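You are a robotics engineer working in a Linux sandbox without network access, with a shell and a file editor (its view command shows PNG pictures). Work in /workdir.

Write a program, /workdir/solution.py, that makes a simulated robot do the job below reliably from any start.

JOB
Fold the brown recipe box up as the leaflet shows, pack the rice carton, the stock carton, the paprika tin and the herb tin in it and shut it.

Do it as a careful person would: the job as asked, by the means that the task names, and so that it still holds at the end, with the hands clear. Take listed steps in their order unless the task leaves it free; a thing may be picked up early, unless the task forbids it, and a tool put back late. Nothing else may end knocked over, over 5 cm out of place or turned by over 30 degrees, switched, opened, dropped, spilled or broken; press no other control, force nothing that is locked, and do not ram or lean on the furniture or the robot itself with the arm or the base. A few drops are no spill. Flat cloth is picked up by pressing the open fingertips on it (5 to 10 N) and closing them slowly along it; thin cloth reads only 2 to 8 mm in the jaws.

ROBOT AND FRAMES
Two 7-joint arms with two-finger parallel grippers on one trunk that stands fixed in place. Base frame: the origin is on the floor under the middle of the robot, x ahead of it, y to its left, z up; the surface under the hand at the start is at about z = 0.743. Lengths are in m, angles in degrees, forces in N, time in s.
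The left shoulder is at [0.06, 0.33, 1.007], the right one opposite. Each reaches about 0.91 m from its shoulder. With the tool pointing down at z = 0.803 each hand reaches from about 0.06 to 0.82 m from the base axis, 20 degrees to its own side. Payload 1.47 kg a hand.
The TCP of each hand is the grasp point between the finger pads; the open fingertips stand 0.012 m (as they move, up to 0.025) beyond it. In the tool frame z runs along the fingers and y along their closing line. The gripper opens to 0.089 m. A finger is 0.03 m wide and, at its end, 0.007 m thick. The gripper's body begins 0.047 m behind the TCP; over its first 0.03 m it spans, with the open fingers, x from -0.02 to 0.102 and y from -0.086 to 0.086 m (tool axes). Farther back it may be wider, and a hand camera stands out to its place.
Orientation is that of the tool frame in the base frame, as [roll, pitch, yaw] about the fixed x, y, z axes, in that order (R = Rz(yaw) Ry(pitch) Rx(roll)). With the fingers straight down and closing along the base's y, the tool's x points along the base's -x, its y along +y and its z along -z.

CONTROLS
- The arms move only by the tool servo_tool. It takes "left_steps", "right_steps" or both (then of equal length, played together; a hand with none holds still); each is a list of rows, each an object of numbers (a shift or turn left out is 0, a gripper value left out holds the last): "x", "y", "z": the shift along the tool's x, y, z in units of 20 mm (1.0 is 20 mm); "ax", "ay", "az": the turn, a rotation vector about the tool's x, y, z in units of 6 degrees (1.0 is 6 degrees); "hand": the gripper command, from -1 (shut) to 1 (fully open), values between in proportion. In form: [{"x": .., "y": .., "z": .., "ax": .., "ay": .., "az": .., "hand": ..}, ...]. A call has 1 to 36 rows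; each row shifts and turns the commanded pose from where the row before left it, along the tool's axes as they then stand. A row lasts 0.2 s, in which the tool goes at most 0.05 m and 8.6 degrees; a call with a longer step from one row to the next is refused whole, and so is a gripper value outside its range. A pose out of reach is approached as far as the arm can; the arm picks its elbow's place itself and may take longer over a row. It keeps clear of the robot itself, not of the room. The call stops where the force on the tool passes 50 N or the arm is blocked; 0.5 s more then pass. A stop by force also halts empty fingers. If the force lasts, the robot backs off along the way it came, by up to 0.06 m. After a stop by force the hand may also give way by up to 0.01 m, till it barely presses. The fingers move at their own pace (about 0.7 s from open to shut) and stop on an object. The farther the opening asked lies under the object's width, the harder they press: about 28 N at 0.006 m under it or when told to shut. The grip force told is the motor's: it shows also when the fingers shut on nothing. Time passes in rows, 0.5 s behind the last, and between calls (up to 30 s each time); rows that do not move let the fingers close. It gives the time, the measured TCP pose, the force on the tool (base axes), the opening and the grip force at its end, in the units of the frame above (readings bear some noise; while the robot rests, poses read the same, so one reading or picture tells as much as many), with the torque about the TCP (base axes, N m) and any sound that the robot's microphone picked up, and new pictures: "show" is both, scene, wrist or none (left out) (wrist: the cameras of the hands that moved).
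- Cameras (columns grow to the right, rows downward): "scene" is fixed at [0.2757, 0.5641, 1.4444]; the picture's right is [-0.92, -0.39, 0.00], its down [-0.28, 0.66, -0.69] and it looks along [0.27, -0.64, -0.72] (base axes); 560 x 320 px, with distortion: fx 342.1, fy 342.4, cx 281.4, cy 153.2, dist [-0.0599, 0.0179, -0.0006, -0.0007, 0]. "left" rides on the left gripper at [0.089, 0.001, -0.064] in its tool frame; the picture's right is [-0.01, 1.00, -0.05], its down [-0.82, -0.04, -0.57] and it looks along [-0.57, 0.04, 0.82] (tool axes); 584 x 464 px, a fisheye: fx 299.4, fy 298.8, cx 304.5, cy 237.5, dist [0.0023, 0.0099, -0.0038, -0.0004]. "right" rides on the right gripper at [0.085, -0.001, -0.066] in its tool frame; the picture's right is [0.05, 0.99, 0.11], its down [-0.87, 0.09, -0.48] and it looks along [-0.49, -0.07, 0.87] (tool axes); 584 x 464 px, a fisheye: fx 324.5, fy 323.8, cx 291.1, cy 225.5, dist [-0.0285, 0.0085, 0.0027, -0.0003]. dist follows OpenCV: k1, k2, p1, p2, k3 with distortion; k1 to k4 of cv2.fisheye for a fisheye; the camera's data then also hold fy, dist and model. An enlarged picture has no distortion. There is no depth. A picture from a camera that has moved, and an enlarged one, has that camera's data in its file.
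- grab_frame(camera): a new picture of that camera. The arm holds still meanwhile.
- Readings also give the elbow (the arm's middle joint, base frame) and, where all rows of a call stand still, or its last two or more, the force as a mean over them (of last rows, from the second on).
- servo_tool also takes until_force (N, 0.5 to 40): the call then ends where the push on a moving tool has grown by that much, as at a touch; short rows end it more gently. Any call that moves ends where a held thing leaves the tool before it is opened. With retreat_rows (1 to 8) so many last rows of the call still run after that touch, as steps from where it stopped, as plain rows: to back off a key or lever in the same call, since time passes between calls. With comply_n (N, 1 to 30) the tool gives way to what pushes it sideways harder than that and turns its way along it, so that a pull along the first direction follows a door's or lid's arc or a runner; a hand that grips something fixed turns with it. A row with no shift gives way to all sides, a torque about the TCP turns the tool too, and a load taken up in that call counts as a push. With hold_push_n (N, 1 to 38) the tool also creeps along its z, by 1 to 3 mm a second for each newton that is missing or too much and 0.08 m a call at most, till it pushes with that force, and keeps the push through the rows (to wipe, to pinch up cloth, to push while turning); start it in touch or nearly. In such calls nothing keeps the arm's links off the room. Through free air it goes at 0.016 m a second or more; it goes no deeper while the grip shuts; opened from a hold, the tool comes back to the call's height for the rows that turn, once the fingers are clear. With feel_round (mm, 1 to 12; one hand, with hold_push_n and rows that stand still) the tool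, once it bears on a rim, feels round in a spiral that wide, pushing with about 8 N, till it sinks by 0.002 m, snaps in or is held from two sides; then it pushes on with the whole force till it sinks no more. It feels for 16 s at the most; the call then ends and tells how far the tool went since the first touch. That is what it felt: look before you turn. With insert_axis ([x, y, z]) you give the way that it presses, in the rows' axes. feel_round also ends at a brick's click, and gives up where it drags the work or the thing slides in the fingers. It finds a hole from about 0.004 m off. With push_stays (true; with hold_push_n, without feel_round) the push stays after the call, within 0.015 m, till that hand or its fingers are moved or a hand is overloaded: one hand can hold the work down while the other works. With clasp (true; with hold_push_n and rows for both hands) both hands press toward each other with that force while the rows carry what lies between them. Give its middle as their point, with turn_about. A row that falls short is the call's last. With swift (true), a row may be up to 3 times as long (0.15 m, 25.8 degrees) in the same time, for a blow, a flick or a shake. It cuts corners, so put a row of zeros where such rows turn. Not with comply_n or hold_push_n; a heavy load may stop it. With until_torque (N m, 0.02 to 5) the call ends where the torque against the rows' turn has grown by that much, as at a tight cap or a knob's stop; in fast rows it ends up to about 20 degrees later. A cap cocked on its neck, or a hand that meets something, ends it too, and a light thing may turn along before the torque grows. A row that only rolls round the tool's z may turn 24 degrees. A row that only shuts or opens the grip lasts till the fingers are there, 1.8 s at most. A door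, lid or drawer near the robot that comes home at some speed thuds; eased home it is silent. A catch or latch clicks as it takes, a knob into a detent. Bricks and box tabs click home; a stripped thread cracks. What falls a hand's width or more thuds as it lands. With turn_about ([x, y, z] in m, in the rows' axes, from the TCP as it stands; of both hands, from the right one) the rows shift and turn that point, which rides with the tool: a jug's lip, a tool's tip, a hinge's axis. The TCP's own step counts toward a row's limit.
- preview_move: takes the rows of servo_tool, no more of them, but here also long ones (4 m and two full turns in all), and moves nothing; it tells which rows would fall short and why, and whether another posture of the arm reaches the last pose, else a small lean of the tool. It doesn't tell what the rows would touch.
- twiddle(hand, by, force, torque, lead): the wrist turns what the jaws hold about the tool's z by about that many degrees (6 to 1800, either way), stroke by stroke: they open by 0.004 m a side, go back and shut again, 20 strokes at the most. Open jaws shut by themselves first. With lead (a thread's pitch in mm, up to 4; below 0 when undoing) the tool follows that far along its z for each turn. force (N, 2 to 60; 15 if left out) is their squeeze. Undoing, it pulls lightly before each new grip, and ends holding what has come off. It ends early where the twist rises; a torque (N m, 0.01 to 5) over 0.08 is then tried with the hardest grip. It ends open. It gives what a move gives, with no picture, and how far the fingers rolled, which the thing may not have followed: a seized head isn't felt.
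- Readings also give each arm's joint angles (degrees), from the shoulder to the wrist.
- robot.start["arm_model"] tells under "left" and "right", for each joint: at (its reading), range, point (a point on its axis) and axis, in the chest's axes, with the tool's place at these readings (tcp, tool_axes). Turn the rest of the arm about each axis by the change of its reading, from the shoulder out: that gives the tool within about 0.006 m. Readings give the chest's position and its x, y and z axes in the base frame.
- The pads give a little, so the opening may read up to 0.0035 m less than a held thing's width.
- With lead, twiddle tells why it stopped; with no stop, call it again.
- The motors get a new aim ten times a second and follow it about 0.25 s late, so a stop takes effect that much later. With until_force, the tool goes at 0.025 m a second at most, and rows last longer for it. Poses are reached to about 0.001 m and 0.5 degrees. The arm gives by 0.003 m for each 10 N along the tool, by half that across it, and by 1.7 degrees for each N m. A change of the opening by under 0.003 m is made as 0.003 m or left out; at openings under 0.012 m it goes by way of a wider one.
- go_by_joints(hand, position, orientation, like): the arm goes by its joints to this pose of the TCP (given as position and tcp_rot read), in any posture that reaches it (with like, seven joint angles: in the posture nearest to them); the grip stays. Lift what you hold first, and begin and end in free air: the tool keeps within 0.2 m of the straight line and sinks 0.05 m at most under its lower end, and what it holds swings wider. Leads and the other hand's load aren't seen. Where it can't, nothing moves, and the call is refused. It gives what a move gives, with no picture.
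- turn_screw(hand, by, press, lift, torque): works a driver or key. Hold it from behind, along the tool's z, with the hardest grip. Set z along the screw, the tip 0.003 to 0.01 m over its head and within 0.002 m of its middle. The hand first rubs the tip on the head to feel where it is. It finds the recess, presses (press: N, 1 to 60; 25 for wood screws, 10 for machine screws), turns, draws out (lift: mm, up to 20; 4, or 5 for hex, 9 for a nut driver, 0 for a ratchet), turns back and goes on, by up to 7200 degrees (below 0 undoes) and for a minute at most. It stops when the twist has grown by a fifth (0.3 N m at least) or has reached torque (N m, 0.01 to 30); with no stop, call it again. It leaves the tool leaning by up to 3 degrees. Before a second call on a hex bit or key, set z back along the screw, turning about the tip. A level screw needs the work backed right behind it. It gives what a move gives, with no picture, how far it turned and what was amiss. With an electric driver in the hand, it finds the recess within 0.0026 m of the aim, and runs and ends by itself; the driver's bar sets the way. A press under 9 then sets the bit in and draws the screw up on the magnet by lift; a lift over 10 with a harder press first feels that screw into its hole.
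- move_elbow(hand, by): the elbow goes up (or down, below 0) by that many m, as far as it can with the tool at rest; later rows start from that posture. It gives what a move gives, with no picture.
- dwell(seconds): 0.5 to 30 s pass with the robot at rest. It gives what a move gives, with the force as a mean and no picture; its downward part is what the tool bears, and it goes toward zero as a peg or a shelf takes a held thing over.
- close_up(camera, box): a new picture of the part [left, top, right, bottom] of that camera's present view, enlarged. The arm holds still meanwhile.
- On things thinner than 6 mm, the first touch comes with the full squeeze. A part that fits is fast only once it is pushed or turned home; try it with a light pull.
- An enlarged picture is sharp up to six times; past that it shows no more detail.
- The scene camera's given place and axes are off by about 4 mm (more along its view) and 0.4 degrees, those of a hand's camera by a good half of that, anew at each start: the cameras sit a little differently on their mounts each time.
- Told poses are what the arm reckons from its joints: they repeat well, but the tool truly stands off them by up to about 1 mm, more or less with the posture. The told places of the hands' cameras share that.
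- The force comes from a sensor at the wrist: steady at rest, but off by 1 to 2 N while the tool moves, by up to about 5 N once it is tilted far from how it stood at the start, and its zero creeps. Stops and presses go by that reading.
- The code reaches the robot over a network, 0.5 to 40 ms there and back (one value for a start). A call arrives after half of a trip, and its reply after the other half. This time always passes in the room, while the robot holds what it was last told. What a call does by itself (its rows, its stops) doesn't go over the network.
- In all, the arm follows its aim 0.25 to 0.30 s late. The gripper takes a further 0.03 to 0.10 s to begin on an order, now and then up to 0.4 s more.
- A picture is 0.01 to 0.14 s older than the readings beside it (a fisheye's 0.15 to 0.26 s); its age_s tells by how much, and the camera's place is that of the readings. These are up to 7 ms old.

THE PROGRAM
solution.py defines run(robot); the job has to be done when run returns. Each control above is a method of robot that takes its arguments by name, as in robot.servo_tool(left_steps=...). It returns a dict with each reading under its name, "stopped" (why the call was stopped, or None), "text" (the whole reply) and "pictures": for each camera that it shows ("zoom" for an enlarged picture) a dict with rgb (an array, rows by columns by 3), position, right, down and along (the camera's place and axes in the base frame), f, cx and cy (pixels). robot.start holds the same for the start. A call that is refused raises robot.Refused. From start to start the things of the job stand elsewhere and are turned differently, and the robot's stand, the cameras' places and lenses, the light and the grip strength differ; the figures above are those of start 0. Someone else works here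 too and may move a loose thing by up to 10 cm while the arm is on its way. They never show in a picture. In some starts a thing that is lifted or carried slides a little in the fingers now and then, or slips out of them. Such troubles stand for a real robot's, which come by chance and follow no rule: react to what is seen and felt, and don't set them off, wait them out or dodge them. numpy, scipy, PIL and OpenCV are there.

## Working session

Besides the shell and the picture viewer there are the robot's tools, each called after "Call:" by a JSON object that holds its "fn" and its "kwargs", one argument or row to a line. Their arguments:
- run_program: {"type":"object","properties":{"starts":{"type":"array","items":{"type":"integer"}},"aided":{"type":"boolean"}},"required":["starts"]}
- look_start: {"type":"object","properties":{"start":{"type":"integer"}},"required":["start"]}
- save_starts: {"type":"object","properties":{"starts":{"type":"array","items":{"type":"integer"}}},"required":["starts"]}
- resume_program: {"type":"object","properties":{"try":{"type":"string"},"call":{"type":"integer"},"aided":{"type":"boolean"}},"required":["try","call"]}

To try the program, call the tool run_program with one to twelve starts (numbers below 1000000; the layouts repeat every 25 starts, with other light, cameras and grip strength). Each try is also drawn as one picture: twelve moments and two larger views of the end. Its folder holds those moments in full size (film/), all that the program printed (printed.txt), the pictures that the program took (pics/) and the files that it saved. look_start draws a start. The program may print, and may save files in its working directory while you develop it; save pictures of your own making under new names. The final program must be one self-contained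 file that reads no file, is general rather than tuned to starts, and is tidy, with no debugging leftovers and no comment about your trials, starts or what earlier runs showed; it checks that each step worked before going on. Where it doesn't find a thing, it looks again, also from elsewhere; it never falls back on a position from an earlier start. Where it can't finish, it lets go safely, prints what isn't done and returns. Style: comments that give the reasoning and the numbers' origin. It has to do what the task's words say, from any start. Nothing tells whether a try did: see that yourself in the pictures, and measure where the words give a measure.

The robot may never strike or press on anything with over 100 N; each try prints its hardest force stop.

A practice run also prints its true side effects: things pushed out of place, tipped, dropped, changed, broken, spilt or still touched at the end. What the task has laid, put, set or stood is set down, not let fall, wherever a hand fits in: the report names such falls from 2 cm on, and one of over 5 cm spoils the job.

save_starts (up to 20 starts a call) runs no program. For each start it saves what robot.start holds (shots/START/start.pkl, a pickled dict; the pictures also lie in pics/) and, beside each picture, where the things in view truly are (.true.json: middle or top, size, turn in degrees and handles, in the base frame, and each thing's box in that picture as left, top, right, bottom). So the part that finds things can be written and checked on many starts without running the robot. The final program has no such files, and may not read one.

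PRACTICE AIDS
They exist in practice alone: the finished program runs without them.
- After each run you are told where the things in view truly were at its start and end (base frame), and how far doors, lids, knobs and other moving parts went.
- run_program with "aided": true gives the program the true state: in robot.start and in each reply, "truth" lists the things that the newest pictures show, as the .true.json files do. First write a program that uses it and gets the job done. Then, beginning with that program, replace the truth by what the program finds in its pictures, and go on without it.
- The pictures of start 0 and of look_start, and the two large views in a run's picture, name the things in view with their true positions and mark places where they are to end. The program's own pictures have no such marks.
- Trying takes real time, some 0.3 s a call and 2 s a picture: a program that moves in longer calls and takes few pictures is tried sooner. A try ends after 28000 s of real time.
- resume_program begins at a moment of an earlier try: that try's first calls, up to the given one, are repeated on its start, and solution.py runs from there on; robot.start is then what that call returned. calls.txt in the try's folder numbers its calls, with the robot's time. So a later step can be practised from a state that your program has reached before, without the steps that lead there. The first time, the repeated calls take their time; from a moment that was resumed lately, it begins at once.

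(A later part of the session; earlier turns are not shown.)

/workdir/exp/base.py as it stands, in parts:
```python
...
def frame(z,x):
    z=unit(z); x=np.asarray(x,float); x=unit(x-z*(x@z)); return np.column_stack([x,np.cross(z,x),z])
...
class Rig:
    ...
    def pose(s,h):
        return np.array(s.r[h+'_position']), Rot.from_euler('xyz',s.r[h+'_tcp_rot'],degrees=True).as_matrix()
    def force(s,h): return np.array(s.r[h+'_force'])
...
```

```bash
cd /workdir
cat > src/a_base.py <<'E'
import cv2
import numpy as np
from scipy import ndimage, optimize
from scipy.spatial.transform import Rotation

HANDS = ("left", "right")
SIDE = {"left": -1, "right": 1}
OTHER = {"left": "right", "right": "left"}
UP = np.array([0.0, 0.0, 1.0])

# The gripper, from the robot's description.
OPEN = 0.089
FINGER_WIDTH = 0.031
FINGER_END = 0.0065
# A row may go 0.05 m and 8.6 degrees; a call has 36 rows at most.
ROW_SHIFT, ROW_TURN, CALL_ROWS, ROW_TIME = 0.045, 8.3, 36, 0.2


class Trouble(Exception):
    """A step did not work and cannot be put right."""


# ---------------------------------------------------------------- geometry

def sin(degrees):
    return np.sin(np.radians(degrees))


def cos(degrees):
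    return np.cos(np.radians(degrees))


def vec(*values):
    return np.array(values, float)


def unit(v):
    v = np.asarray(v, float)
    return v / np.linalg.norm(v, axis=-1, keepdims=True)


def turn(axis, degrees):
    return Rotation.from_rotvec(unit(axis) * np.radians(degrees)).as_matrix()


def wrap(degrees, period=360.0):
    return (degrees + period / 2) % period - period / 2


def sweep(first, last, step):
    """Values from first (left out) to last, no more than step apart."""
    return np.linspace(first, last, max(1, int(np.ceil(abs(last - first) / step))) + 1)[1:]


def tip_reach(opening):
    """How far the fingertips stand beyond the TCP. They swing on 55 mm links, which gives
    the 12 mm (open) to 25 mm of the robot's description."""
    return np.sqrt(0.055 ** 2 - (opening / 2 - 0.009) ** 2) - 0.030


class Pose:
    """A hand's TCP, its axes (as columns) and its opening, in the base frame."""

    def __init__(self, p, axes, opening):
        self.p, self.axes, self.opening = np.asarray(p, float), axes, opening

    def moved(self, shift):
        return Pose(self.p + shift, self.axes, self.opening)

    def opened(self, opening):
        return Pose(self.p, self.axes, opening)

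    def turned(self, point, axis, degrees):
        r = turn(axis, degrees)
        return Pose(point + r @ (self.p - point), r @ self.axes, self.opening)

    @property
    def tip(self):
        return self.p + self.axes[:, 2] * tip_reach(self.opening)


def hand_axes(hand, lean, spin):
    """Tool axes from a lean (the level direction in which the wrist lies from the fingertips,
    as long as the tilt in degrees) and a spin. At spin 0 the hand's camera is on the robot's
    side, at 90 toward the other hand; the last joint allows about 0 to 320 on both arms."""
    tilt = Rotation.from_rotvec(np.radians([-lean[1], lean[0], 0.0])).as_matrix()
    return tilt @ turn(UP, -SIDE[hand] * spin) @ np.diag([-1.0, 1.0, -1.0])


def lean_and_spin(hand, axes):
    """The inverse of hand_axes."""
    wrist = -axes[:, 2]
    level = np.hypot(wrist[0], wrist[1])
    lean = wrist[:2] / max(level, 1e-9) * np.degrees(np.arctan2(level, wrist[2]))
    x = hand_axes(hand, lean, 0).T @ axes[:, 0]
    return lean, (SIDE[hand] * np.degrees(np.arctan2(x[1], x[0])) + 45) % 360 - 45


# ---------------------------------------------------------------- the arms

class Arms:
    """Moves the hands through absolute poses. Rows count from the commanded pose, not the
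    measured one, so that pose is tracked here. Both hands get rows in every call, which keeps
    up the push of a hand that holds the work."""

    def __init__(self, robot):
        self.robot, self.reply = robot, robot.start
        self.aim = {hand: self.measured(hand) for hand in HANDS}
        self.zero = {hand: np.zeros(3) for hand in HANDS}
        self.heard = ""

    def measured(self, hand):
        axes = Rotation.from_euler("xyz", self.reply[hand + "_tcp_rot"], degrees=True)
        return Pose(self.reply[hand + "_position"], axes.as_matrix(), self.reply[hand + "_width"])

    def tare(self, hand):
        """The wrist sensor's zero depends on the tilt, so it is taken anew before a touch."""
        self.zero[hand] = np.array(self.reply[hand + "_force"])

    def force(self, hand):
        return np.array(self.reply[hand + "_force"]) - self.zero[hand]

    @staticmethod
    def _row(a, b):
        shift = a.axes.T @ (b.p - a.p) / 0.02
        twist = Rotation.from_matrix(a.axes.T @ b.axes).as_rotvec(degrees=True) / 6
        grip = np.clip(2 * b.opening / OPEN - 1, -1, 1)
        return dict(zip(("x", "y", "z", "ax", "ay", "az", "hand"), map(float, [*shift, *twist, grip])))

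    def _fill(self, paths, step):
        """Both hands' paths, equally long and cut into pieces that fit a row."""
        filled = {hand: [self.aim[hand]] for hand in HANDS}
        for i in range(max(len(path) for path in paths.values())):
            legs, count = {}, 1
            for hand in HANDS:
                a = filled[hand][-1]
                b = paths[hand][i] if i < len(paths.get(hand, ())) else a
                twist = Rotation.from_matrix(a.axes.T @ b.axes).as_rotvec()
                legs[hand] = a, b, twist
                count = max(count, int(np.ceil(np.linalg.norm(b.p - a.p) / step)),
                            int(np.ceil(np.degrees(np.linalg.norm(twist)) / ROW_TURN)))
            for hand, (a, b, twist) in legs.items():
                for t in np.arange(1, count + 1) / count:
                    filled[hand].append(Pose(a.p + t * (b.p - a.p),
                                             a.axes @ Rotation.from_rotvec(t * twist).as_matrix(),
                                             a.opening + t * (b.opening - a.opening)))
        return filled

    def play(self, paths, step=ROW_SHIFT, **options):
        """Runs {hand: [poses]} together. True if an until_force touch ended it."""
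        filled = self._fill(paths, step)
        for i in range(0, len(filled["left"]) - 1, CALL_ROWS):
            parts = {hand: filled[hand][i:i + CALL_ROWS + 1] for hand in HANDS}
            rows = {hand + "_steps": [self._row(a, b) for a, b in zip(part, part[1:])]
                    for hand, part in parts.items()}
            self.reply = self.robot.servo_tool(**rows, **options)
            self.heard += " ".join(str(v) for k, v in self.reply.items() if "sound" in k or "heard" in k)
            stopped = self.reply["stopped"]
            short = [hand for hand in HANDS if hand + " hand out of reach" in self.reply["text"]]
            for hand, part in parts.items():
                lost = stopped or hand in short
                self.aim[hand] = self.measured(hand).opened(part[-1].opening) if lost else part[-1]
            if stopped and "until_force" in options:
                return True
            if stopped or short:
                raise Trouble(stopped or f"the {short[0]} hand fell short of its aim")
        return False

    def move(self, hand, *poses, step=ROW_SHIFT, **options):
        return self.play({hand: list(poses)}, step, **options)

    def shift(self, hand, by, step=ROW_SHIFT):
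        self.move(hand, self.aim[hand].moved(by), step=step)

    def wait(self, seconds):
        self.move("left", *[self.aim["left"]] * max(1, round(seconds / ROW_TIME)))

    def route(self, hand, goal, height, start=None):
        """Poses that go up to a fingertip height, over and down to the goal. Lean and spin change
        on the way over, so the last joint always turns the way that it can."""
        start = start or self.aim[hand]
        a, b = (pose.tip + UP * max(0.0, height - pose.tip[2]) for pose in (start, goal))
        (lean_a, spin_a), (lean_b, spin_b) = (lean_and_spin(hand, pose.axes) for pose in (start, goal))
        swing = np.hypot(spin_b - spin_a, np.linalg.norm(lean_b - lean_a))
        count = int(max(np.linalg.norm(b - a) / ROW_SHIFT, swing / ROW_TURN) * 1.1) + 1
        poses = [start.moved(a - start.tip)]
        for t in np.arange(1, count + 1) / count:
            axes = hand_axes(hand, lean_a + t * (lean_b - lean_a), spin_a + t * (spin_b - spin_a))
            poses.append(Pose(a + t * (b - a) - axes[:, 2] * tip_reach(goal.opening), axes, goal.opening))
        return poses + [goal]

    def press(self, hand, direction, newtons, travel, step=0.0015):
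        """Advances in small steps until the hand pushes with that force; False if it has gone
        the travel without. Arm and fingers together give about 1 mm for 2.2 N."""
        gone = 0.0
        for _ in range(int(travel / step) + 6):
            missing = newtons + self.force(hand) @ direction
            if abs(missing) < 0.15 * newtons + 0.3:
                return True
            if gone >= travel:
                break
            advance = np.clip(missing / 2200, -step, step)
            self.shift(hand, direction * advance)
            gone += advance
        return -self.force(hand) @ direction > 0.5 * newtons


E
cat > src/b_box.py <<'E'
# ---------------------------------------------------------------- the box

CARD = 0.003


def cut_pattern(length, width, height):
    """The flat blank that the leaflet draws, for a box of that size. Coordinates: u along the
    box's length to the right, v from the front wall toward the lid, from the floor's middle.
    Gives {panel: (parent, a point of its crease, the way it points from there, outline)}.
    The allowances are the die's: one card thickness for each layer that a panel has to pass."""
    a, b = length / 2, width / 2
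    ear, lid = a - 0.0035, a - 0.0112
    rim = b + height
    nose = rim + width - 0.003
    ear_end, wing, tuck = ear + b - 0.0045, 0.85 * height, 0.9 * height
    inner, inner_end = a + height + 0.007, a + 2 * height + 0.0057

    def both(half):
        return half + [(-u, v) for u, v in half[::-1]]

    panels = {
        "floor": (None, (0, 0), (0, 1), both([(a, -b), (a, b)])),
        "front": ("floor", (0, -b), (0, -1), both([(ear, -rim), (ear, -b)])),
        "back": ("floor", (0, b), (0, 1), both([(ear, b), (ear, rim)])),
        "lid": ("back", (0, rim), (0, 1), both([(lid, rim), (lid, nose)])),
        "tuck": ("lid", (0, nose), (0, 1), both([
            (lid - 0.003, nose), (lid - 0.004, nose + tuck - 0.02),
            (lid - 0.010, nose + tuck - 0.006), (lid - 0.024, nose + tuck)])),
    }
    for hand, s in SIDE.items():
        half = {
            "outer": ("floor", a, [(a, -b - 0.001), (a + height, -b - 0.001),
                                   (a + height, b + 0.001), (a, b + 0.001)]),
            "top": (hand + " outer", a + height, [(a + height, 0.0025 - b), (inner, 0.0025 - b),
                                                  (inner, b - 0.0025), (a + height, b - 0.0025)]),
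            "inner": (hand + " top", inner, [(inner, 0.0025 - b), (inner_end, 0.006 - b),
                                             (inner_end, b - 0.006), (inner, b - 0.0025)]),
            "wing": ("lid", lid, [(lid, rim + 0.003), (lid + 0.15 * wing, rim + 0.0045),
                                  (lid + 0.45 * wing, rim + 0.11 * width),
                                  (lid + 0.72 * wing, rim + 0.24 * width),
                                  (lid + wing, rim + 0.44 * width), (lid + wing, nose - 0.027),
                                  (lid, nose - 0.008)]),
        }
        for wall, t in (("front", -1), ("back", 1)):
            outline = [(ear, b + 0.0035), (ear_end, b + 0.003), (ear_end, rim - 0.018),
                       (ear + 0.6 * (ear_end - ear), rim - 0.0045), (ear, rim - 0.002)]
            half[wall + " ear"] = (wall, ear, [(u, t * v) for u, v in outline[::t]])
        for name, (parent, crease, outline) in half.items():
            panels[f"{hand} {name}"] = (parent, (s * crease, 0), (s, 0), [(s * u, v) for u, v in outline[::s]])
    return panels


class Box:
    """Where the box lies, how large it is and how far each crease is folded (degrees).
    Its origin is on the table under the floor's middle; at heading 0 the lid points along x."""

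    def __init__(self, origin, heading, size, folds=None):
        self.origin, self.heading = np.array(origin, float), float(heading)
        self.length, self.width, self.height = self.size = tuple(size)
        self.folds = dict(folds or {})

    @property
    def axes(self):
        return turn(UP, self.heading - 90)

    def way(self, hand, out, back, up):
        """A direction, with the first coordinate counted toward that hand's own side."""
        return self.axes @ vec(SIDE[hand] * out, back, up)

    def at(self, hand, out, back, up):
        return self.origin + self.way(hand, out, back, up)

    def pose(self, hand, tip, lean=(0, 0), spin=0, opening=0.0):
        """The hand with the middle of its fingertips at a point, leaning (outward, backward)."""
        axes = hand_axes(hand, self.way(hand, *lean, 0), spin - SIDE[hand] * self.heading)
        return Pose(tip - axes[:, 2] * tip_reach(opening), axes, opening)

    def panels(self):
        """{panel: (outline of its middle plane, normal of its inner face)} in the base frame."""
        frames, placed = {None: (self.axes, self.origin + UP * CARD / 2)}, {}
        for name, (parent, crease, way, outline) in cut_pattern(*self.size).items():
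            r, t = frames[parent]
            fold = turn((way[1], -way[0], 0), self.folds.get(name, 0.0))
            crease = vec(*crease, 0)
            r, t = frames[name] = r @ fold, t + r @ (crease - fold @ crease)
            placed[name] = np.array(outline) @ r[:, :2].T + t, r[:, 2]
        return placed


E
cat > rep.py <<'E'
"""my own rough physics stand-in of box + hands, for clearance checks (dev only)"""
import mujoco, numpy as np, cv2, types
from scipy.spatial.transform import Rotation as Rot
from scipy.spatial import ConvexHull
def load(*parts):
    m=types.ModuleType('S'); src=''.join(open(f'/workdir/src/{p}.py').read() for p in parts)
    open('/tmp/S.py','w').write(src); exec(compile(src,'/tmp/S.py','exec'),m.__dict__); return m
def bx(x,y,z): return [(a,b,c) for a in x for b in y for c in z]
def ring(rx,ry,z,x0=0,n=12,p=1): return [(x0+rx*np.sign(np.cos(t))*abs(np.cos(t))**p,ry*np.sign(np.sin(t))*abs(np.sin(t))**p,z) for t in np.arange(n)*2*np.pi/n]
BODY={'body':ring(25,52,-48,3,16,.5)+ring(32,52,-100,1,16,.6)+ring(38,47,-152,0,16,.8),'wrist':ring(40,40,-152)+ring(42,42,-290),'plug':bx((-9,9),(-54,0),(-176,-158)),
 'mic':bx((-57,-30),(-20,20),(-121,-84)),'cam':[(x,y,z) for y in(-15,15) for x,z in((74,-78),(100,-58),(114,-84),(90,-102))],'rod':bx((34,38),(-5,5),(-130,-118))+bx((82,86),(-5,5),(-98,-86))}
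def FING(s): return {'pad':bx((-15.5,15.5),(0,s*6.5),(-41,0))+bx((-8.5,8.5),(s*13,),(-41,-9)),
   'link':bx((-14,14),(s*2,s*15),(-50,-41))+bx((-9,9),(s*22,s*32),(-67,-57))}
def KN(s): return bx((-6.5,6.5),(s*28,s*52),(-75,-62))
class Fake:
    class Refused(Exception): pass
    def __init__(s,S,box,edge=None,items=(),frac=0.5,strength=1.0,mu_f=0.8,mu_c=0.4,folded=False,seed=0):
        s.S=S; s.size=box.size; s.z=box.origin[2]; s.frac=frac; s.rng=np.random.default_rng(seed)
        P=S.cut_pattern(*box.size); s.P=P; meshes=[]; s.verts={}
        def geom(name,v,extra):
            v=np.array(v,float); s.verts[name]=v
            meshes.append(f'<mesh name="{name}" vertex="{" ".join("%.5f"%x for x in v.ravel())}"/>'); return f'<geom name="{name}" type="mesh" mesh="{name}" {extra}/>'
        s.clen={}
        def body(n):
            par,c,w,o=P[n]; o=np.array(o)
            on=o[np.abs((o-c)@w)<1e-6]; s.clen[n]=np.linalg.norm(on[0]-on[-1]) if par else 0
            q=Rot.from_matrix(box.axes).as_quat(scalar_first=True)
            x=f'<body name="{n}"'+(f' pos="{box.origin[0]} {box.origin[1]} {s.z+0.0015}" quat="{q[0]} {q[1]} {q[2]} {q[3]}"><joint type="free" armature="0.00002"/>' if par is None else
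              f'><joint name="{n}" pos="{c[0]} {c[1]} 0" axis="{w[1]} {-w[0]} 0" armature="0.00004" damping="{0.02*s.clen[n]}" stiffness="1" frictionloss="{0.1*s.clen[n]*strength}" range="-170 175"/>')
            x+=geom(n,[(u,v,z) for u,v in o for z in(-.0014,.0014)],f'density="150" friction="{mu_c}" contype="1" conaffinity="15"')
            return x+''.join(body(k) for k in P if P[k][0]==n)+'</body>'
        xml=body('floor'); eq=''; act=''
        for i,h in enumerate(S.HANDS):
            y=0.2-0.4*i; at=f'friction="{mu_f}" contype="{2<<i}" conaffinity="{9+(4>>i)}" density="0"'
            xml+=f'<body name="m{h}" mocap="true" pos="0.44 {y} 1.03" quat="0 0 1 0"/><body name="{h}" gravcomp="1" pos="0.44 {y} 1.03" quat="0 0 1 0"><freejoint/><inertial pos="0 0 0" mass="1" diaginertia=".01 .01 .01"/>'
            for k,v in BODY.items(): xml+=geom(f'{h[0].upper()}.{k}',np.array(v)/1000,at)
            for sg in(-1,1):
                for k,G in(('f',FING(sg)),('k',{'kn':KN(sg)})):
                    xml+=f'<body gravcomp="1"><inertial pos="0 0 0" mass=".05" diaginertia=".0001 .0001 .0001"/><joint name="{h}{k}y{sg}" type="slide" axis="0 {sg} 0" armature=".3" damping="60"/><joint name="{h}{k}z{sg}" type="slide" axis="0 0 1" armature=".3" damping="100"/>'
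                    xml+=''.join(geom(f'{h[0].upper()}.{n}{"-+"[sg>0]}',np.array(v)/1000,at) for n,v in G.items())+'</body>'
                    act+=f'<position name="{h}{k}y{sg}" joint="{h}{k}y{sg}" kp="20000" forcerange="-24 24"/><position name="{h}{k}z{sg}" joint="{h}{k}z{sg}" kp="40000"/>'
            eq+=f'<weld body1="m{h}" body2="{h}" solref="-2400 -90" solimp=".5 .5 .001"/><joint joint1="{h}fy1" joint2="{h}fy-1" solref=".003 1"/>'
            eq+=''.join(f'<joint name="{h} {k}" joint1="{h} {k}" polycoef="1.5708 0 0 0 0" active="false" solref=".004 1" solimp=".99 .99 .001"/>' for k in('outer','top','inner'))
        for n,p,sz,m in items: xml+=f'<body name="{n}" pos="{p[0]} {p[1]} {p[2]}"><freejoint/>'+geom(n,bx(*[(-a/2,a/2) for a in sz]),f'mass="{m}" friction=".4" contype="1" conaffinity="15"')+'</body>'
        edge=box.origin[0]-box.width/2-0.03 if edge is None else edge; s.edge=edge
        s.m=m=mujoco.MjModel.from_xml_string(f'<mujoco><option timestep="0.001" integrator="implicitfast" cone="elliptic" impratio="10"/><default><geom solref=".003 1" solimp=".97 .995 .0005"/></default><asset>{"".join(meshes)}</asset><worldbody><geom name="table" type="box" size=".4 .5 .02" pos="{edge+.4} 0 {s.z-.02}" friction=".35" contype="8" conaffinity="7"/>{xml}</worldbody><equality>{eq}</equality><actuator>{act}</actuator></mujoco>')
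        s.d=d=mujoco.MjData(m); s.names=[n for n in P if n!='floor']; s.j=np.array([m.joint(n).id for n in s.names]); s.q=m.jnt_qposadr[s.j]
        s.My=np.array([s.clen[n] for n in s.names])*1.05*strength; s.peak=np.zeros(len(s.j)); s.rest=np.zeros(len(s.j))
        s.cmd={h:(d.mocap_pos[i].copy(),np.diag([-1.,1,-1])) for i,h in enumerate(S.HANDS)}; s.w={h:.089 for h in S.HANDS}; s.wa=dict(s.w)
        s.locked={h:False for h in S.HANDS}; s.sound=''
        if folded:
            for i,n in enumerate(s.names):
                if n in('front','back') or n.split()[-1] in('ear','outer','top','inner'):
                    d.qpos[s.q[i]]=np.pi/2; s.peak[i]=np.radians(130 if n in('front','back') else 160 if 'ear' in n else 90); s.rest[i]=s.peak[i]*.52
        s.hg={h:[g for g in range(m.ngeom) if m.geom(g).name[:2]==h[0].upper()+'.'] for h in S.HANDS}
        s.og=[g for g in range(m.ngeom) if m.geom(g).name[1]!='.']; s.gn=[m.geom(g).name for g in range(m.ngeom)]
        s.ai={h:[(m.actuator(f'{h}{k}y{sg}').id,m.actuator(f'{h}{k}z{sg}').id,k) for sg in(-1,1) for k in 'fk'] for h in S.HANDS}
        s.fq={h:m.joint(h+'fy1').qposadr[0] for h in S.HANDS}
        s.near={}; s.touch={}; s.frames=[]; s.calls=0
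        for i in range(50): s.tick()
        s.start=s.reply()
    def tick(s):
        m,d=s.m,s.d; a=d.qpos[s.q]; e=np.radians(12)
        s.peak=np.maximum(s.peak,abs(a)); span=np.maximum(e,s.peak*(1.04-s.frac))
        s.rest=np.clip(s.rest,a-span,a+span); s.rest+=np.where(s.peak>2*e,np.maximum(0,a*(s.frac+.09)-s.rest),0)*.01/20
        m.jnt_stiffness[s.j]=s.My/span; m.qpos_spring[s.q]=s.rest
        for h in s.w:
            s.wa[h]+=np.clip(s.w[h]-s.wa[h],-.0013,.0013); w=min(.089,max(0,2*d.qpos[s.fq[h]]))
            for iy,iz,k in s.ai[h]:
                d.ctrl[iy]=s.wa[h]/2-(.001 if s.w[h]<1e-4 else 0) if k=='f' else .032*np.sin(w/.089*1.3)/np.sin(1.3); d.ctrl[iz]=s.S.tip_reach(w) if k=='f' else .0242-.02*(w/.089)**1.5
            if not s.locked[h]:
                o,t,i=(np.degrees(a[s.names.index(f'{h} {k}')]) for k in('outer','top','inner'))
                if t+i>177 and abs(o-90)<8:
                    s.locked[h]=True; s.sound='click'
                    for k in('outer','top','inner'): d.eq_active[m.equality(f'{h} {k}').id]=1
        mujoco.mj_step(m,d,10)
    def forces(s):
        F={h:np.zeros(3) for h in s.w}; f=np.zeros(6); pair={}
        for i,c in enumerate(s.d.contact):
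            for k,sg in((0,-1),(1,1)):
                n=s.gn[c.geom[k]]
                if n[1]=='.':
                    mujoco.mj_contactForce(s.m,s.d,i,f); F['left' if n[0]=='L' else 'right']+=sg*c.frame.reshape(3,3).T@f[:3]
                    key=(n.rstrip('+-'),s.gn[c.geom[1-k]].rstrip('+-')); pair[key]=pair.get(key,0)+f[0]
        for k,v in pair.items(): s.touch[k]=max(s.touch.get(k,0),v)
        return F
    def watch(s):
        m,d=s.m,s.d; s.forces()
        for A,B in((s.hg['left'],s.hg['right']+s.og),(s.hg['right'],s.og)):
            for a in A:
                for b in B:
                    if 'pad' in s.gn[a] and s.gn[b][1]!='.': continue
                    if np.linalg.norm(d.geom_xpos[a]-d.geom_xpos[b])>m.geom_rbound[a]+m.geom_rbound[b]+.03: continue
                    x=mujoco.mj_geomDistance(m,d,a,b,.03,None); k=(s.gn[a].rstrip('+-'),s.gn[b].rstrip('+-'))
                    if x!=0: s.near[k]=min(s.near.get(k,1),x)
    def reply(s,stopped=None):
        r={'stopped':stopped,'text':'','time_s':s.d.time}; F=s.forces()
        if s.sound: r['sound']=s.sound; s.sound=''
        for h in s.w:
            b=s.d.body(h); r[h+'_position']=b.xpos.copy(); r[h+'_tcp_rot']=Rot.from_matrix(b.xmat.reshape(3,3)).as_euler('xyz',degrees=True)
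            r[h+'_force']=F[h]+s.rng.normal(0,.1,3); r[h+'_width']=max(0,2*s.d.qpos[s.fq[h]])
        return r
    def servo_tool(s,left_steps,right_steps,until_force=None,show=None):
        s.calls+=1; F0=s.forces()
        for rows in zip(left_steps,right_steps):
            leg=[]
            for h,r in zip(s.w,rows):
                p,R=s.cmd[h]; dp=R@[r['x'],r['y'],r['z']]*.02; w=np.radians([r['ax'],r['ay'],r['az']])*6
                assert np.linalg.norm(dp)<.0501 and np.linalg.norm(w)<np.radians(8.61)
                s.w[h]=(r['hand']+1)/2*.089; s.cmd[h]=p+dp,R@Rot.from_rotvec(w).as_matrix(); leg.append((p,R,dp,w))
            n=20 if not until_force else max(20,int(max(np.linalg.norm(l[2]) for l in leg)/.00025))
            if all(np.linalg.norm(l[2])+np.linalg.norm(l[3])<1e-6 for l in leg): n=max(n,int(max(abs(s.w[h]-s.wa[h]) for h in s.w)/.0013))
            T=np.arange(1,n+1)/n; Q=[(Rot.from_matrix(R)*Rot.from_rotvec(T[:,None]*w)).as_quat(scalar_first=True) for p,R,dp,w in leg]
            for k in range(n):
                for i,(p,R,dp,w) in enumerate(leg): s.d.mocap_pos[i]=p+dp*T[k]; s.d.mocap_quat[i]=Q[i][k]
                s.tick()
                if until_force and any(np.linalg.norm(f-F0[h])>until_force for h,f in s.forces().items()):
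                    for i,h in enumerate(s.w): b=s.d.body(h); s.cmd[h]=b.xpos.copy(),b.xmat.reshape(3,3).copy(); s.d.mocap_pos[i]=b.xpos
                    for k in range(25): s.tick()
                    return s.reply('touch')
            s.watch()
        for k in range(25): s.tick()
        return s.reply()
    def truth(s):
        b=s.d.body('floor'); R=b.xmat.reshape(3,3)
        return s.S.Box([*b.xpos[:2],s.z],np.degrees(np.arctan2(R[1,1],R[0,1])),s.size,dict(zip(s.names,np.degrees(s.d.qpos[s.q]))))
    def report(s,tag,lim=0.008):
        t=s.truth(); sh=lambda n:''.join(w[0] for w in n.split()) if ' ' in n else n
        print(f'[{tag}] t={s.d.time:.0f}',(t.origin[:2]*1000).round(1),'%.1f'%t.heading,'tilt%.0f'%np.degrees(np.arccos(min(1,s.d.body('floor').xmat[8]))),' '.join(f'{sh(k)}={v:.0f}' for k,v in t.folds.items() if abs(v)>1.5))
        print('    touch',' '.join(f'{a}/{sh(b)}:{v:.1f}' for (a,b),v in s.touch.items() if v>.05),'| near',' '.join(f'{a}/{sh(b)}:{v*1000:.0f}' for (a,b),v in s.near.items() if v<(lim*2.5 if b[1]=='.' else lim)))
        s.near={}; s.touch={}; s.snap(tag)
    def snap(s,tag=''):
        m,d=s.m,s.d; c=s.d.body('floor').xpos+[0,0,.09]; ims=[]
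        for az,el in((180,20),(100,10),(180,89)):
            e=np.array([np.cos(np.radians(az))*np.cos(np.radians(el)),np.sin(np.radians(az))*np.cos(np.radians(el)),np.sin(np.radians(el))]); r=np.cross([0,0,1],e); r/=np.linalg.norm(r); M=np.array([r,np.cross(r,e),e])
            im=np.full((260,330,3),255,np.uint8); zb=np.full(im.shape[:2],-9.); yy,xx=np.mgrid[:260,:330]
            for g in range(1,m.ngeom):
                i=m.geom_dataid[g]; V=m.mesh_vert[m.mesh_vertadr[i]:][:m.mesh_vertnum[i]]@d.geom_xmat[g].reshape(3,3).T+d.geom_xpos[g]; V=(V-c)@M.T*750+[165,130,0]
                col=np.array({'L.':(230,150,150),'R.':(150,220,150)}.get(s.gn[g][:2],(110,170,220))); H=ConvexHull(V)
                for f,q in zip(H.simplices,H.equations):
                    if q[2]<.02: continue
                    k=np.zeros(zb.shape,np.uint8); cv2.fillConvexPoly(k,V[f,:2].round().astype(np.int32),1); k=np.nonzero(k)
                    z=np.clip(-(q[0]*k[1]+q[1]*k[0]+q[3])/q[2],V[f,2].min(),V[f,2].max())/1000; ok=z>zb[k]; k=(k[0][ok],k[1][ok]); zb[k]=z[ok]; im[k]=col*(.6+.4*(q[:3]@[.4,-.6,.69]))
            ims.append(im)
        im=np.hstack(ims); cv2.putText(im,tag,(3,14),0,.5,(0,0,0)); s.frames.append(im)
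    def film(s,f='/workdir/v/r.png',sel=None):
        F=s.frames if sel is None else [s.frames[i] for i in sel]
        F=F+[F[0]*0+255]*(len(F)%2); cv2.imwrite(f,np.vstack([np.hstack(F[i:i+2]) for i in range(0,len(F),2)]))
E
```

```text
(no output)
```

```bash
cd /workdir && ls && cat src/a_base.py
```

```text
cam.py
exp
mont.py
o1.py
o2.py
pics
rep.py
runs
shots
solution.py
src
start0
tr.py
v
import cv2
import numpy as np
from scipy import ndimage, optimize
from scipy.spatial.transform import Rotation

HANDS = ("left", "right")
SIDE = {"left": -1, "right": 1}
OTHER = {"left": "right", "right": "left"}
UP = np.array([0.0, 0.0, 1.0])

# The gripper, from the robot's description.
OPEN = 0.089
FINGER_WIDTH = 0.031
FINGER_END = 0.0065
# A row may go 0.05 m and 8.6 degrees; a call has 36 rows at most.
ROW_SHIFT, ROW_TURN, CALL_ROWS, ROW_TIME = 0.045, 8.3, 36, 0.2


class Trouble(Exception):
    """A step did not work and cannot be put right."""


# ---------------------------------------------------------------- geometry

def sin(degrees):
    return np.sin(np.radians(degrees))


def cos(degrees):
    return np.cos(np.radians(degrees))


def vec(*values):
    return np.array(values, float)


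def unit(v):
    v = np.asarray(v, float)
    return v / np.linalg.norm(v, axis=-1, keepdims=True)


def turn(axis, degrees):
    return Rotation.from_rotvec(unit(axis) * np.radians(degrees)).as_matrix()


def wrap(degrees, period=360.0):
    return (degrees + period / 2) % period - period / 2


def sweep(first, last, step):
    """Values from first (left out) to last, no more than step apart."""
    return np.linspace(first, last, max(1, int(np.ceil(abs(last - first) / step))) + 1)[1:]


def tip_reach(opening):
    """How far the fingertips stand beyond the TCP. They swing on 55 mm links, which gives
    the 12 mm (open) to 25 mm of the robot's description."""
    return np.sqrt(0.055 ** 2 - (opening / 2 - 0.009) ** 2) - 0.030


class Pose:
    """A hand's TCP, its axes (as columns) and its opening, in the base frame."""

    def __init__(self, p, axes, opening):
        self.p, self.axes, self.opening = np.asarray(p, float), axes, opening

    def moved(self, shift):
        return Pose(self.p + shift, self.axes, self.opening)

    def opened(self, opening):
        return Pose(self.p, self.axes, opening)

    def turned(self, point, axis, degrees):
        r = turn(axis, degrees)
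        return Pose(point + r @ (self.p - point), r @ self.axes, self.opening)

    @property
    def tip(self):
        return self.p + self.axes[:, 2] * tip_reach(self.opening)


def hand_axes(hand, lean, spin):
    """Tool axes from a lean (the level direction in which the wrist lies from the fingertips,
    as long as the tilt in degrees) and a spin. At spin 0 the hand's camera is on the robot's
    side, at 90 toward the other hand; the last joint allows about 0 to 320 on both arms."""
    tilt = Rotation.from_rotvec(np.radians([-lean[1], lean[0], 0.0])).as_matrix()
    return tilt @ turn(UP, -SIDE[hand] * spin) @ np.diag([-1.0, 1.0, -1.0])


def lean_and_spin(hand, axes):
    """The inverse of hand_axes."""
    wrist = -axes[:, 2]
    level = np.hypot(wrist[0], wrist[1])
    lean = wrist[:2] / max(level, 1e-9) * np.degrees(np.arctan2(level, wrist[2]))
    x = hand_axes(hand, lean, 0).T @ axes[:, 0]
    return lean, (SIDE[hand] * np.degrees(np.arctan2(x[1], x[0])) + 45) % 360 - 45


# ---------------------------------------------------------------- the arms

class Arms:
    """Moves the hands through absolute poses. Rows count from the commanded pose, not the
    measured one, so that pose is tracked here. Both hands get rows in every call, which keeps
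    up the push of a hand that holds the work."""

    def __init__(self, robot):
        self.robot, self.reply = robot, robot.start
        self.aim = {hand: self.measured(hand) for hand in HANDS}
        self.zero = {hand: np.zeros(3) for hand in HANDS}
        self.heard = ""

    def measured(self, hand):
        axes = Rotation.from_euler("xyz", self.reply[hand + "_tcp_rot"], degrees=True)
        return Pose(self.reply[hand + "_position"], axes.as_matrix(), self.reply[hand + "_width"])

    def tare(self, hand):
        """The wrist sensor's zero depends on the tilt, so it is taken anew before a touch."""
        self.zero[hand] = np.array(self.reply[hand + "_force"])

    def force(self, hand):
        return np.array(self.reply[hand + "_force"]) - self.zero[hand]

    @staticmethod
    def _row(a, b):
        shift = a.axes.T @ (b.p - a.p) / 0.02
        twist = Rotation.from_matrix(a.axes.T @ b.axes).as_rotvec(degrees=True) / 6
        grip = np.clip(2 * b.opening / OPEN - 1, -1, 1)
        return dict(zip(("x", "y", "z", "ax", "ay", "az", "hand"), map(float, [*shift, *twist, grip])))

    def _fill(self, paths, step):
        """Both hands' paths, equally long and cut into pieces that fit a row."""
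        filled = {hand: [self.aim[hand]] for hand in HANDS}
        for i in range(max(len(path) for path in paths.values())):
            legs, count = {}, 1
            for hand in HANDS:
                a = filled[hand][-1]
                b = paths[hand][i] if i < len(paths.get(hand, ())) else a
                twist = Rotation.from_matrix(a.axes.T @ b.axes).as_rotvec()
                legs[hand] = a, b, twist
                count = max(count, int(np.ceil(np.linalg.norm(b.p - a.p) / step)),
                            int(np.ceil(np.degrees(np.linalg.norm(twist)) / ROW_TURN)))
            for hand, (a, b, twist) in legs.items():
                for t in np.arange(1, count + 1) / count:
                    filled[hand].append(Pose(a.p + t * (b.p - a.p),
                                             a.axes @ Rotation.from_rotvec(t * twist).as_matrix(),
                                             a.opening + t * (b.opening - a.opening)))
        return filled

    def play(self, paths, step=ROW_SHIFT, **options):
        """Runs {hand: [poses]} together. True if an until_force touch ended it."""
        filled = self._fill(paths, step)
        for i in range(0, len(filled["left"]) - 1, CALL_ROWS):
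            parts = {hand: filled[hand][i:i + CALL_ROWS + 1] for hand in HANDS}
            rows = {hand + "_steps": [self._row(a, b) for a, b in zip(part, part[1:])]
                    for hand, part in parts.items()}
            self.reply = self.robot.servo_tool(**rows, **options)
            self.heard += " ".join(str(v) for k, v in self.reply.items() if "sound" in k or "heard" in k)
            stopped = self.reply["stopped"]
            short = [hand for hand in HANDS if hand + " hand out of reach" in self.reply["text"]]
            for hand, part in parts.items():
                lost = stopped or hand in short
                self.aim[hand] = self.measured(hand).opened(part[-1].opening) if lost else part[-1]
            if stopped and "until_force" in options:
                return True
            if stopped or short:
                raise Trouble(stopped or f"the {short[0]} hand fell short of its aim")
        return False

    def move(self, hand, *poses, step=ROW_SHIFT, **options):
        return self.play({hand: list(poses)}, step, **options)

    def shift(self, hand, by, step=ROW_SHIFT):
        self.move(hand, self.aim[hand].moved(by), step=step)

    def wait(self, seconds):
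        self.move("left", *[self.aim["left"]] * max(1, round(seconds / ROW_TIME)))

    def route(self, hand, goal, height, start=None):
        """Poses that go up to a fingertip height, over and down to the goal. Lean and spin change
        on the way over, so the last joint always turns the way that it can."""
        start = start or self.aim[hand]
        a, b = (pose.tip + UP * max(0.0, height - pose.tip[2]) for pose in (start, goal))
        (lean_a, spin_a), (lean_b, spin_b) = (lean_and_spin(hand, pose.axes) for pose in (start, goal))
        swing = np.hypot(spin_b - spin_a, np.linalg.norm(lean_b - lean_a))
        count = int(max(np.linalg.norm(b - a) / ROW_SHIFT, swing / ROW_TURN) * 1.1) + 1
        poses = [start.moved(a - start.tip)]
        for t in np.arange(1, count + 1) / count:
            axes = hand_axes(hand, lean_a + t * (lean_b - lean_a), spin_a + t * (spin_b - spin_a))
            poses.append(Pose(a + t * (b - a) - axes[:, 2] * tip_reach(goal.opening), axes, goal.opening))
        return poses + [goal]

    def press(self, hand, direction, newtons, travel, step=0.0015):
        """Advances in small steps until the hand pushes with that force; False if it has gone
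        the travel without. Arm and fingers together give about 1 mm for 2.2 N."""
        gone = 0.0
        for _ in range(int(travel / step) + 6):
            missing = newtons + self.force(hand) @ direction
            if abs(missing) < 0.15 * newtons + 0.3:
                return True
            if gone >= travel:
                break
            advance = np.clip(missing / 2200, -step, step)
            self.shift(hand, direction * advance)
            gone += advance
        return -self.force(hand) @ direction > 0.5 * newtons
```

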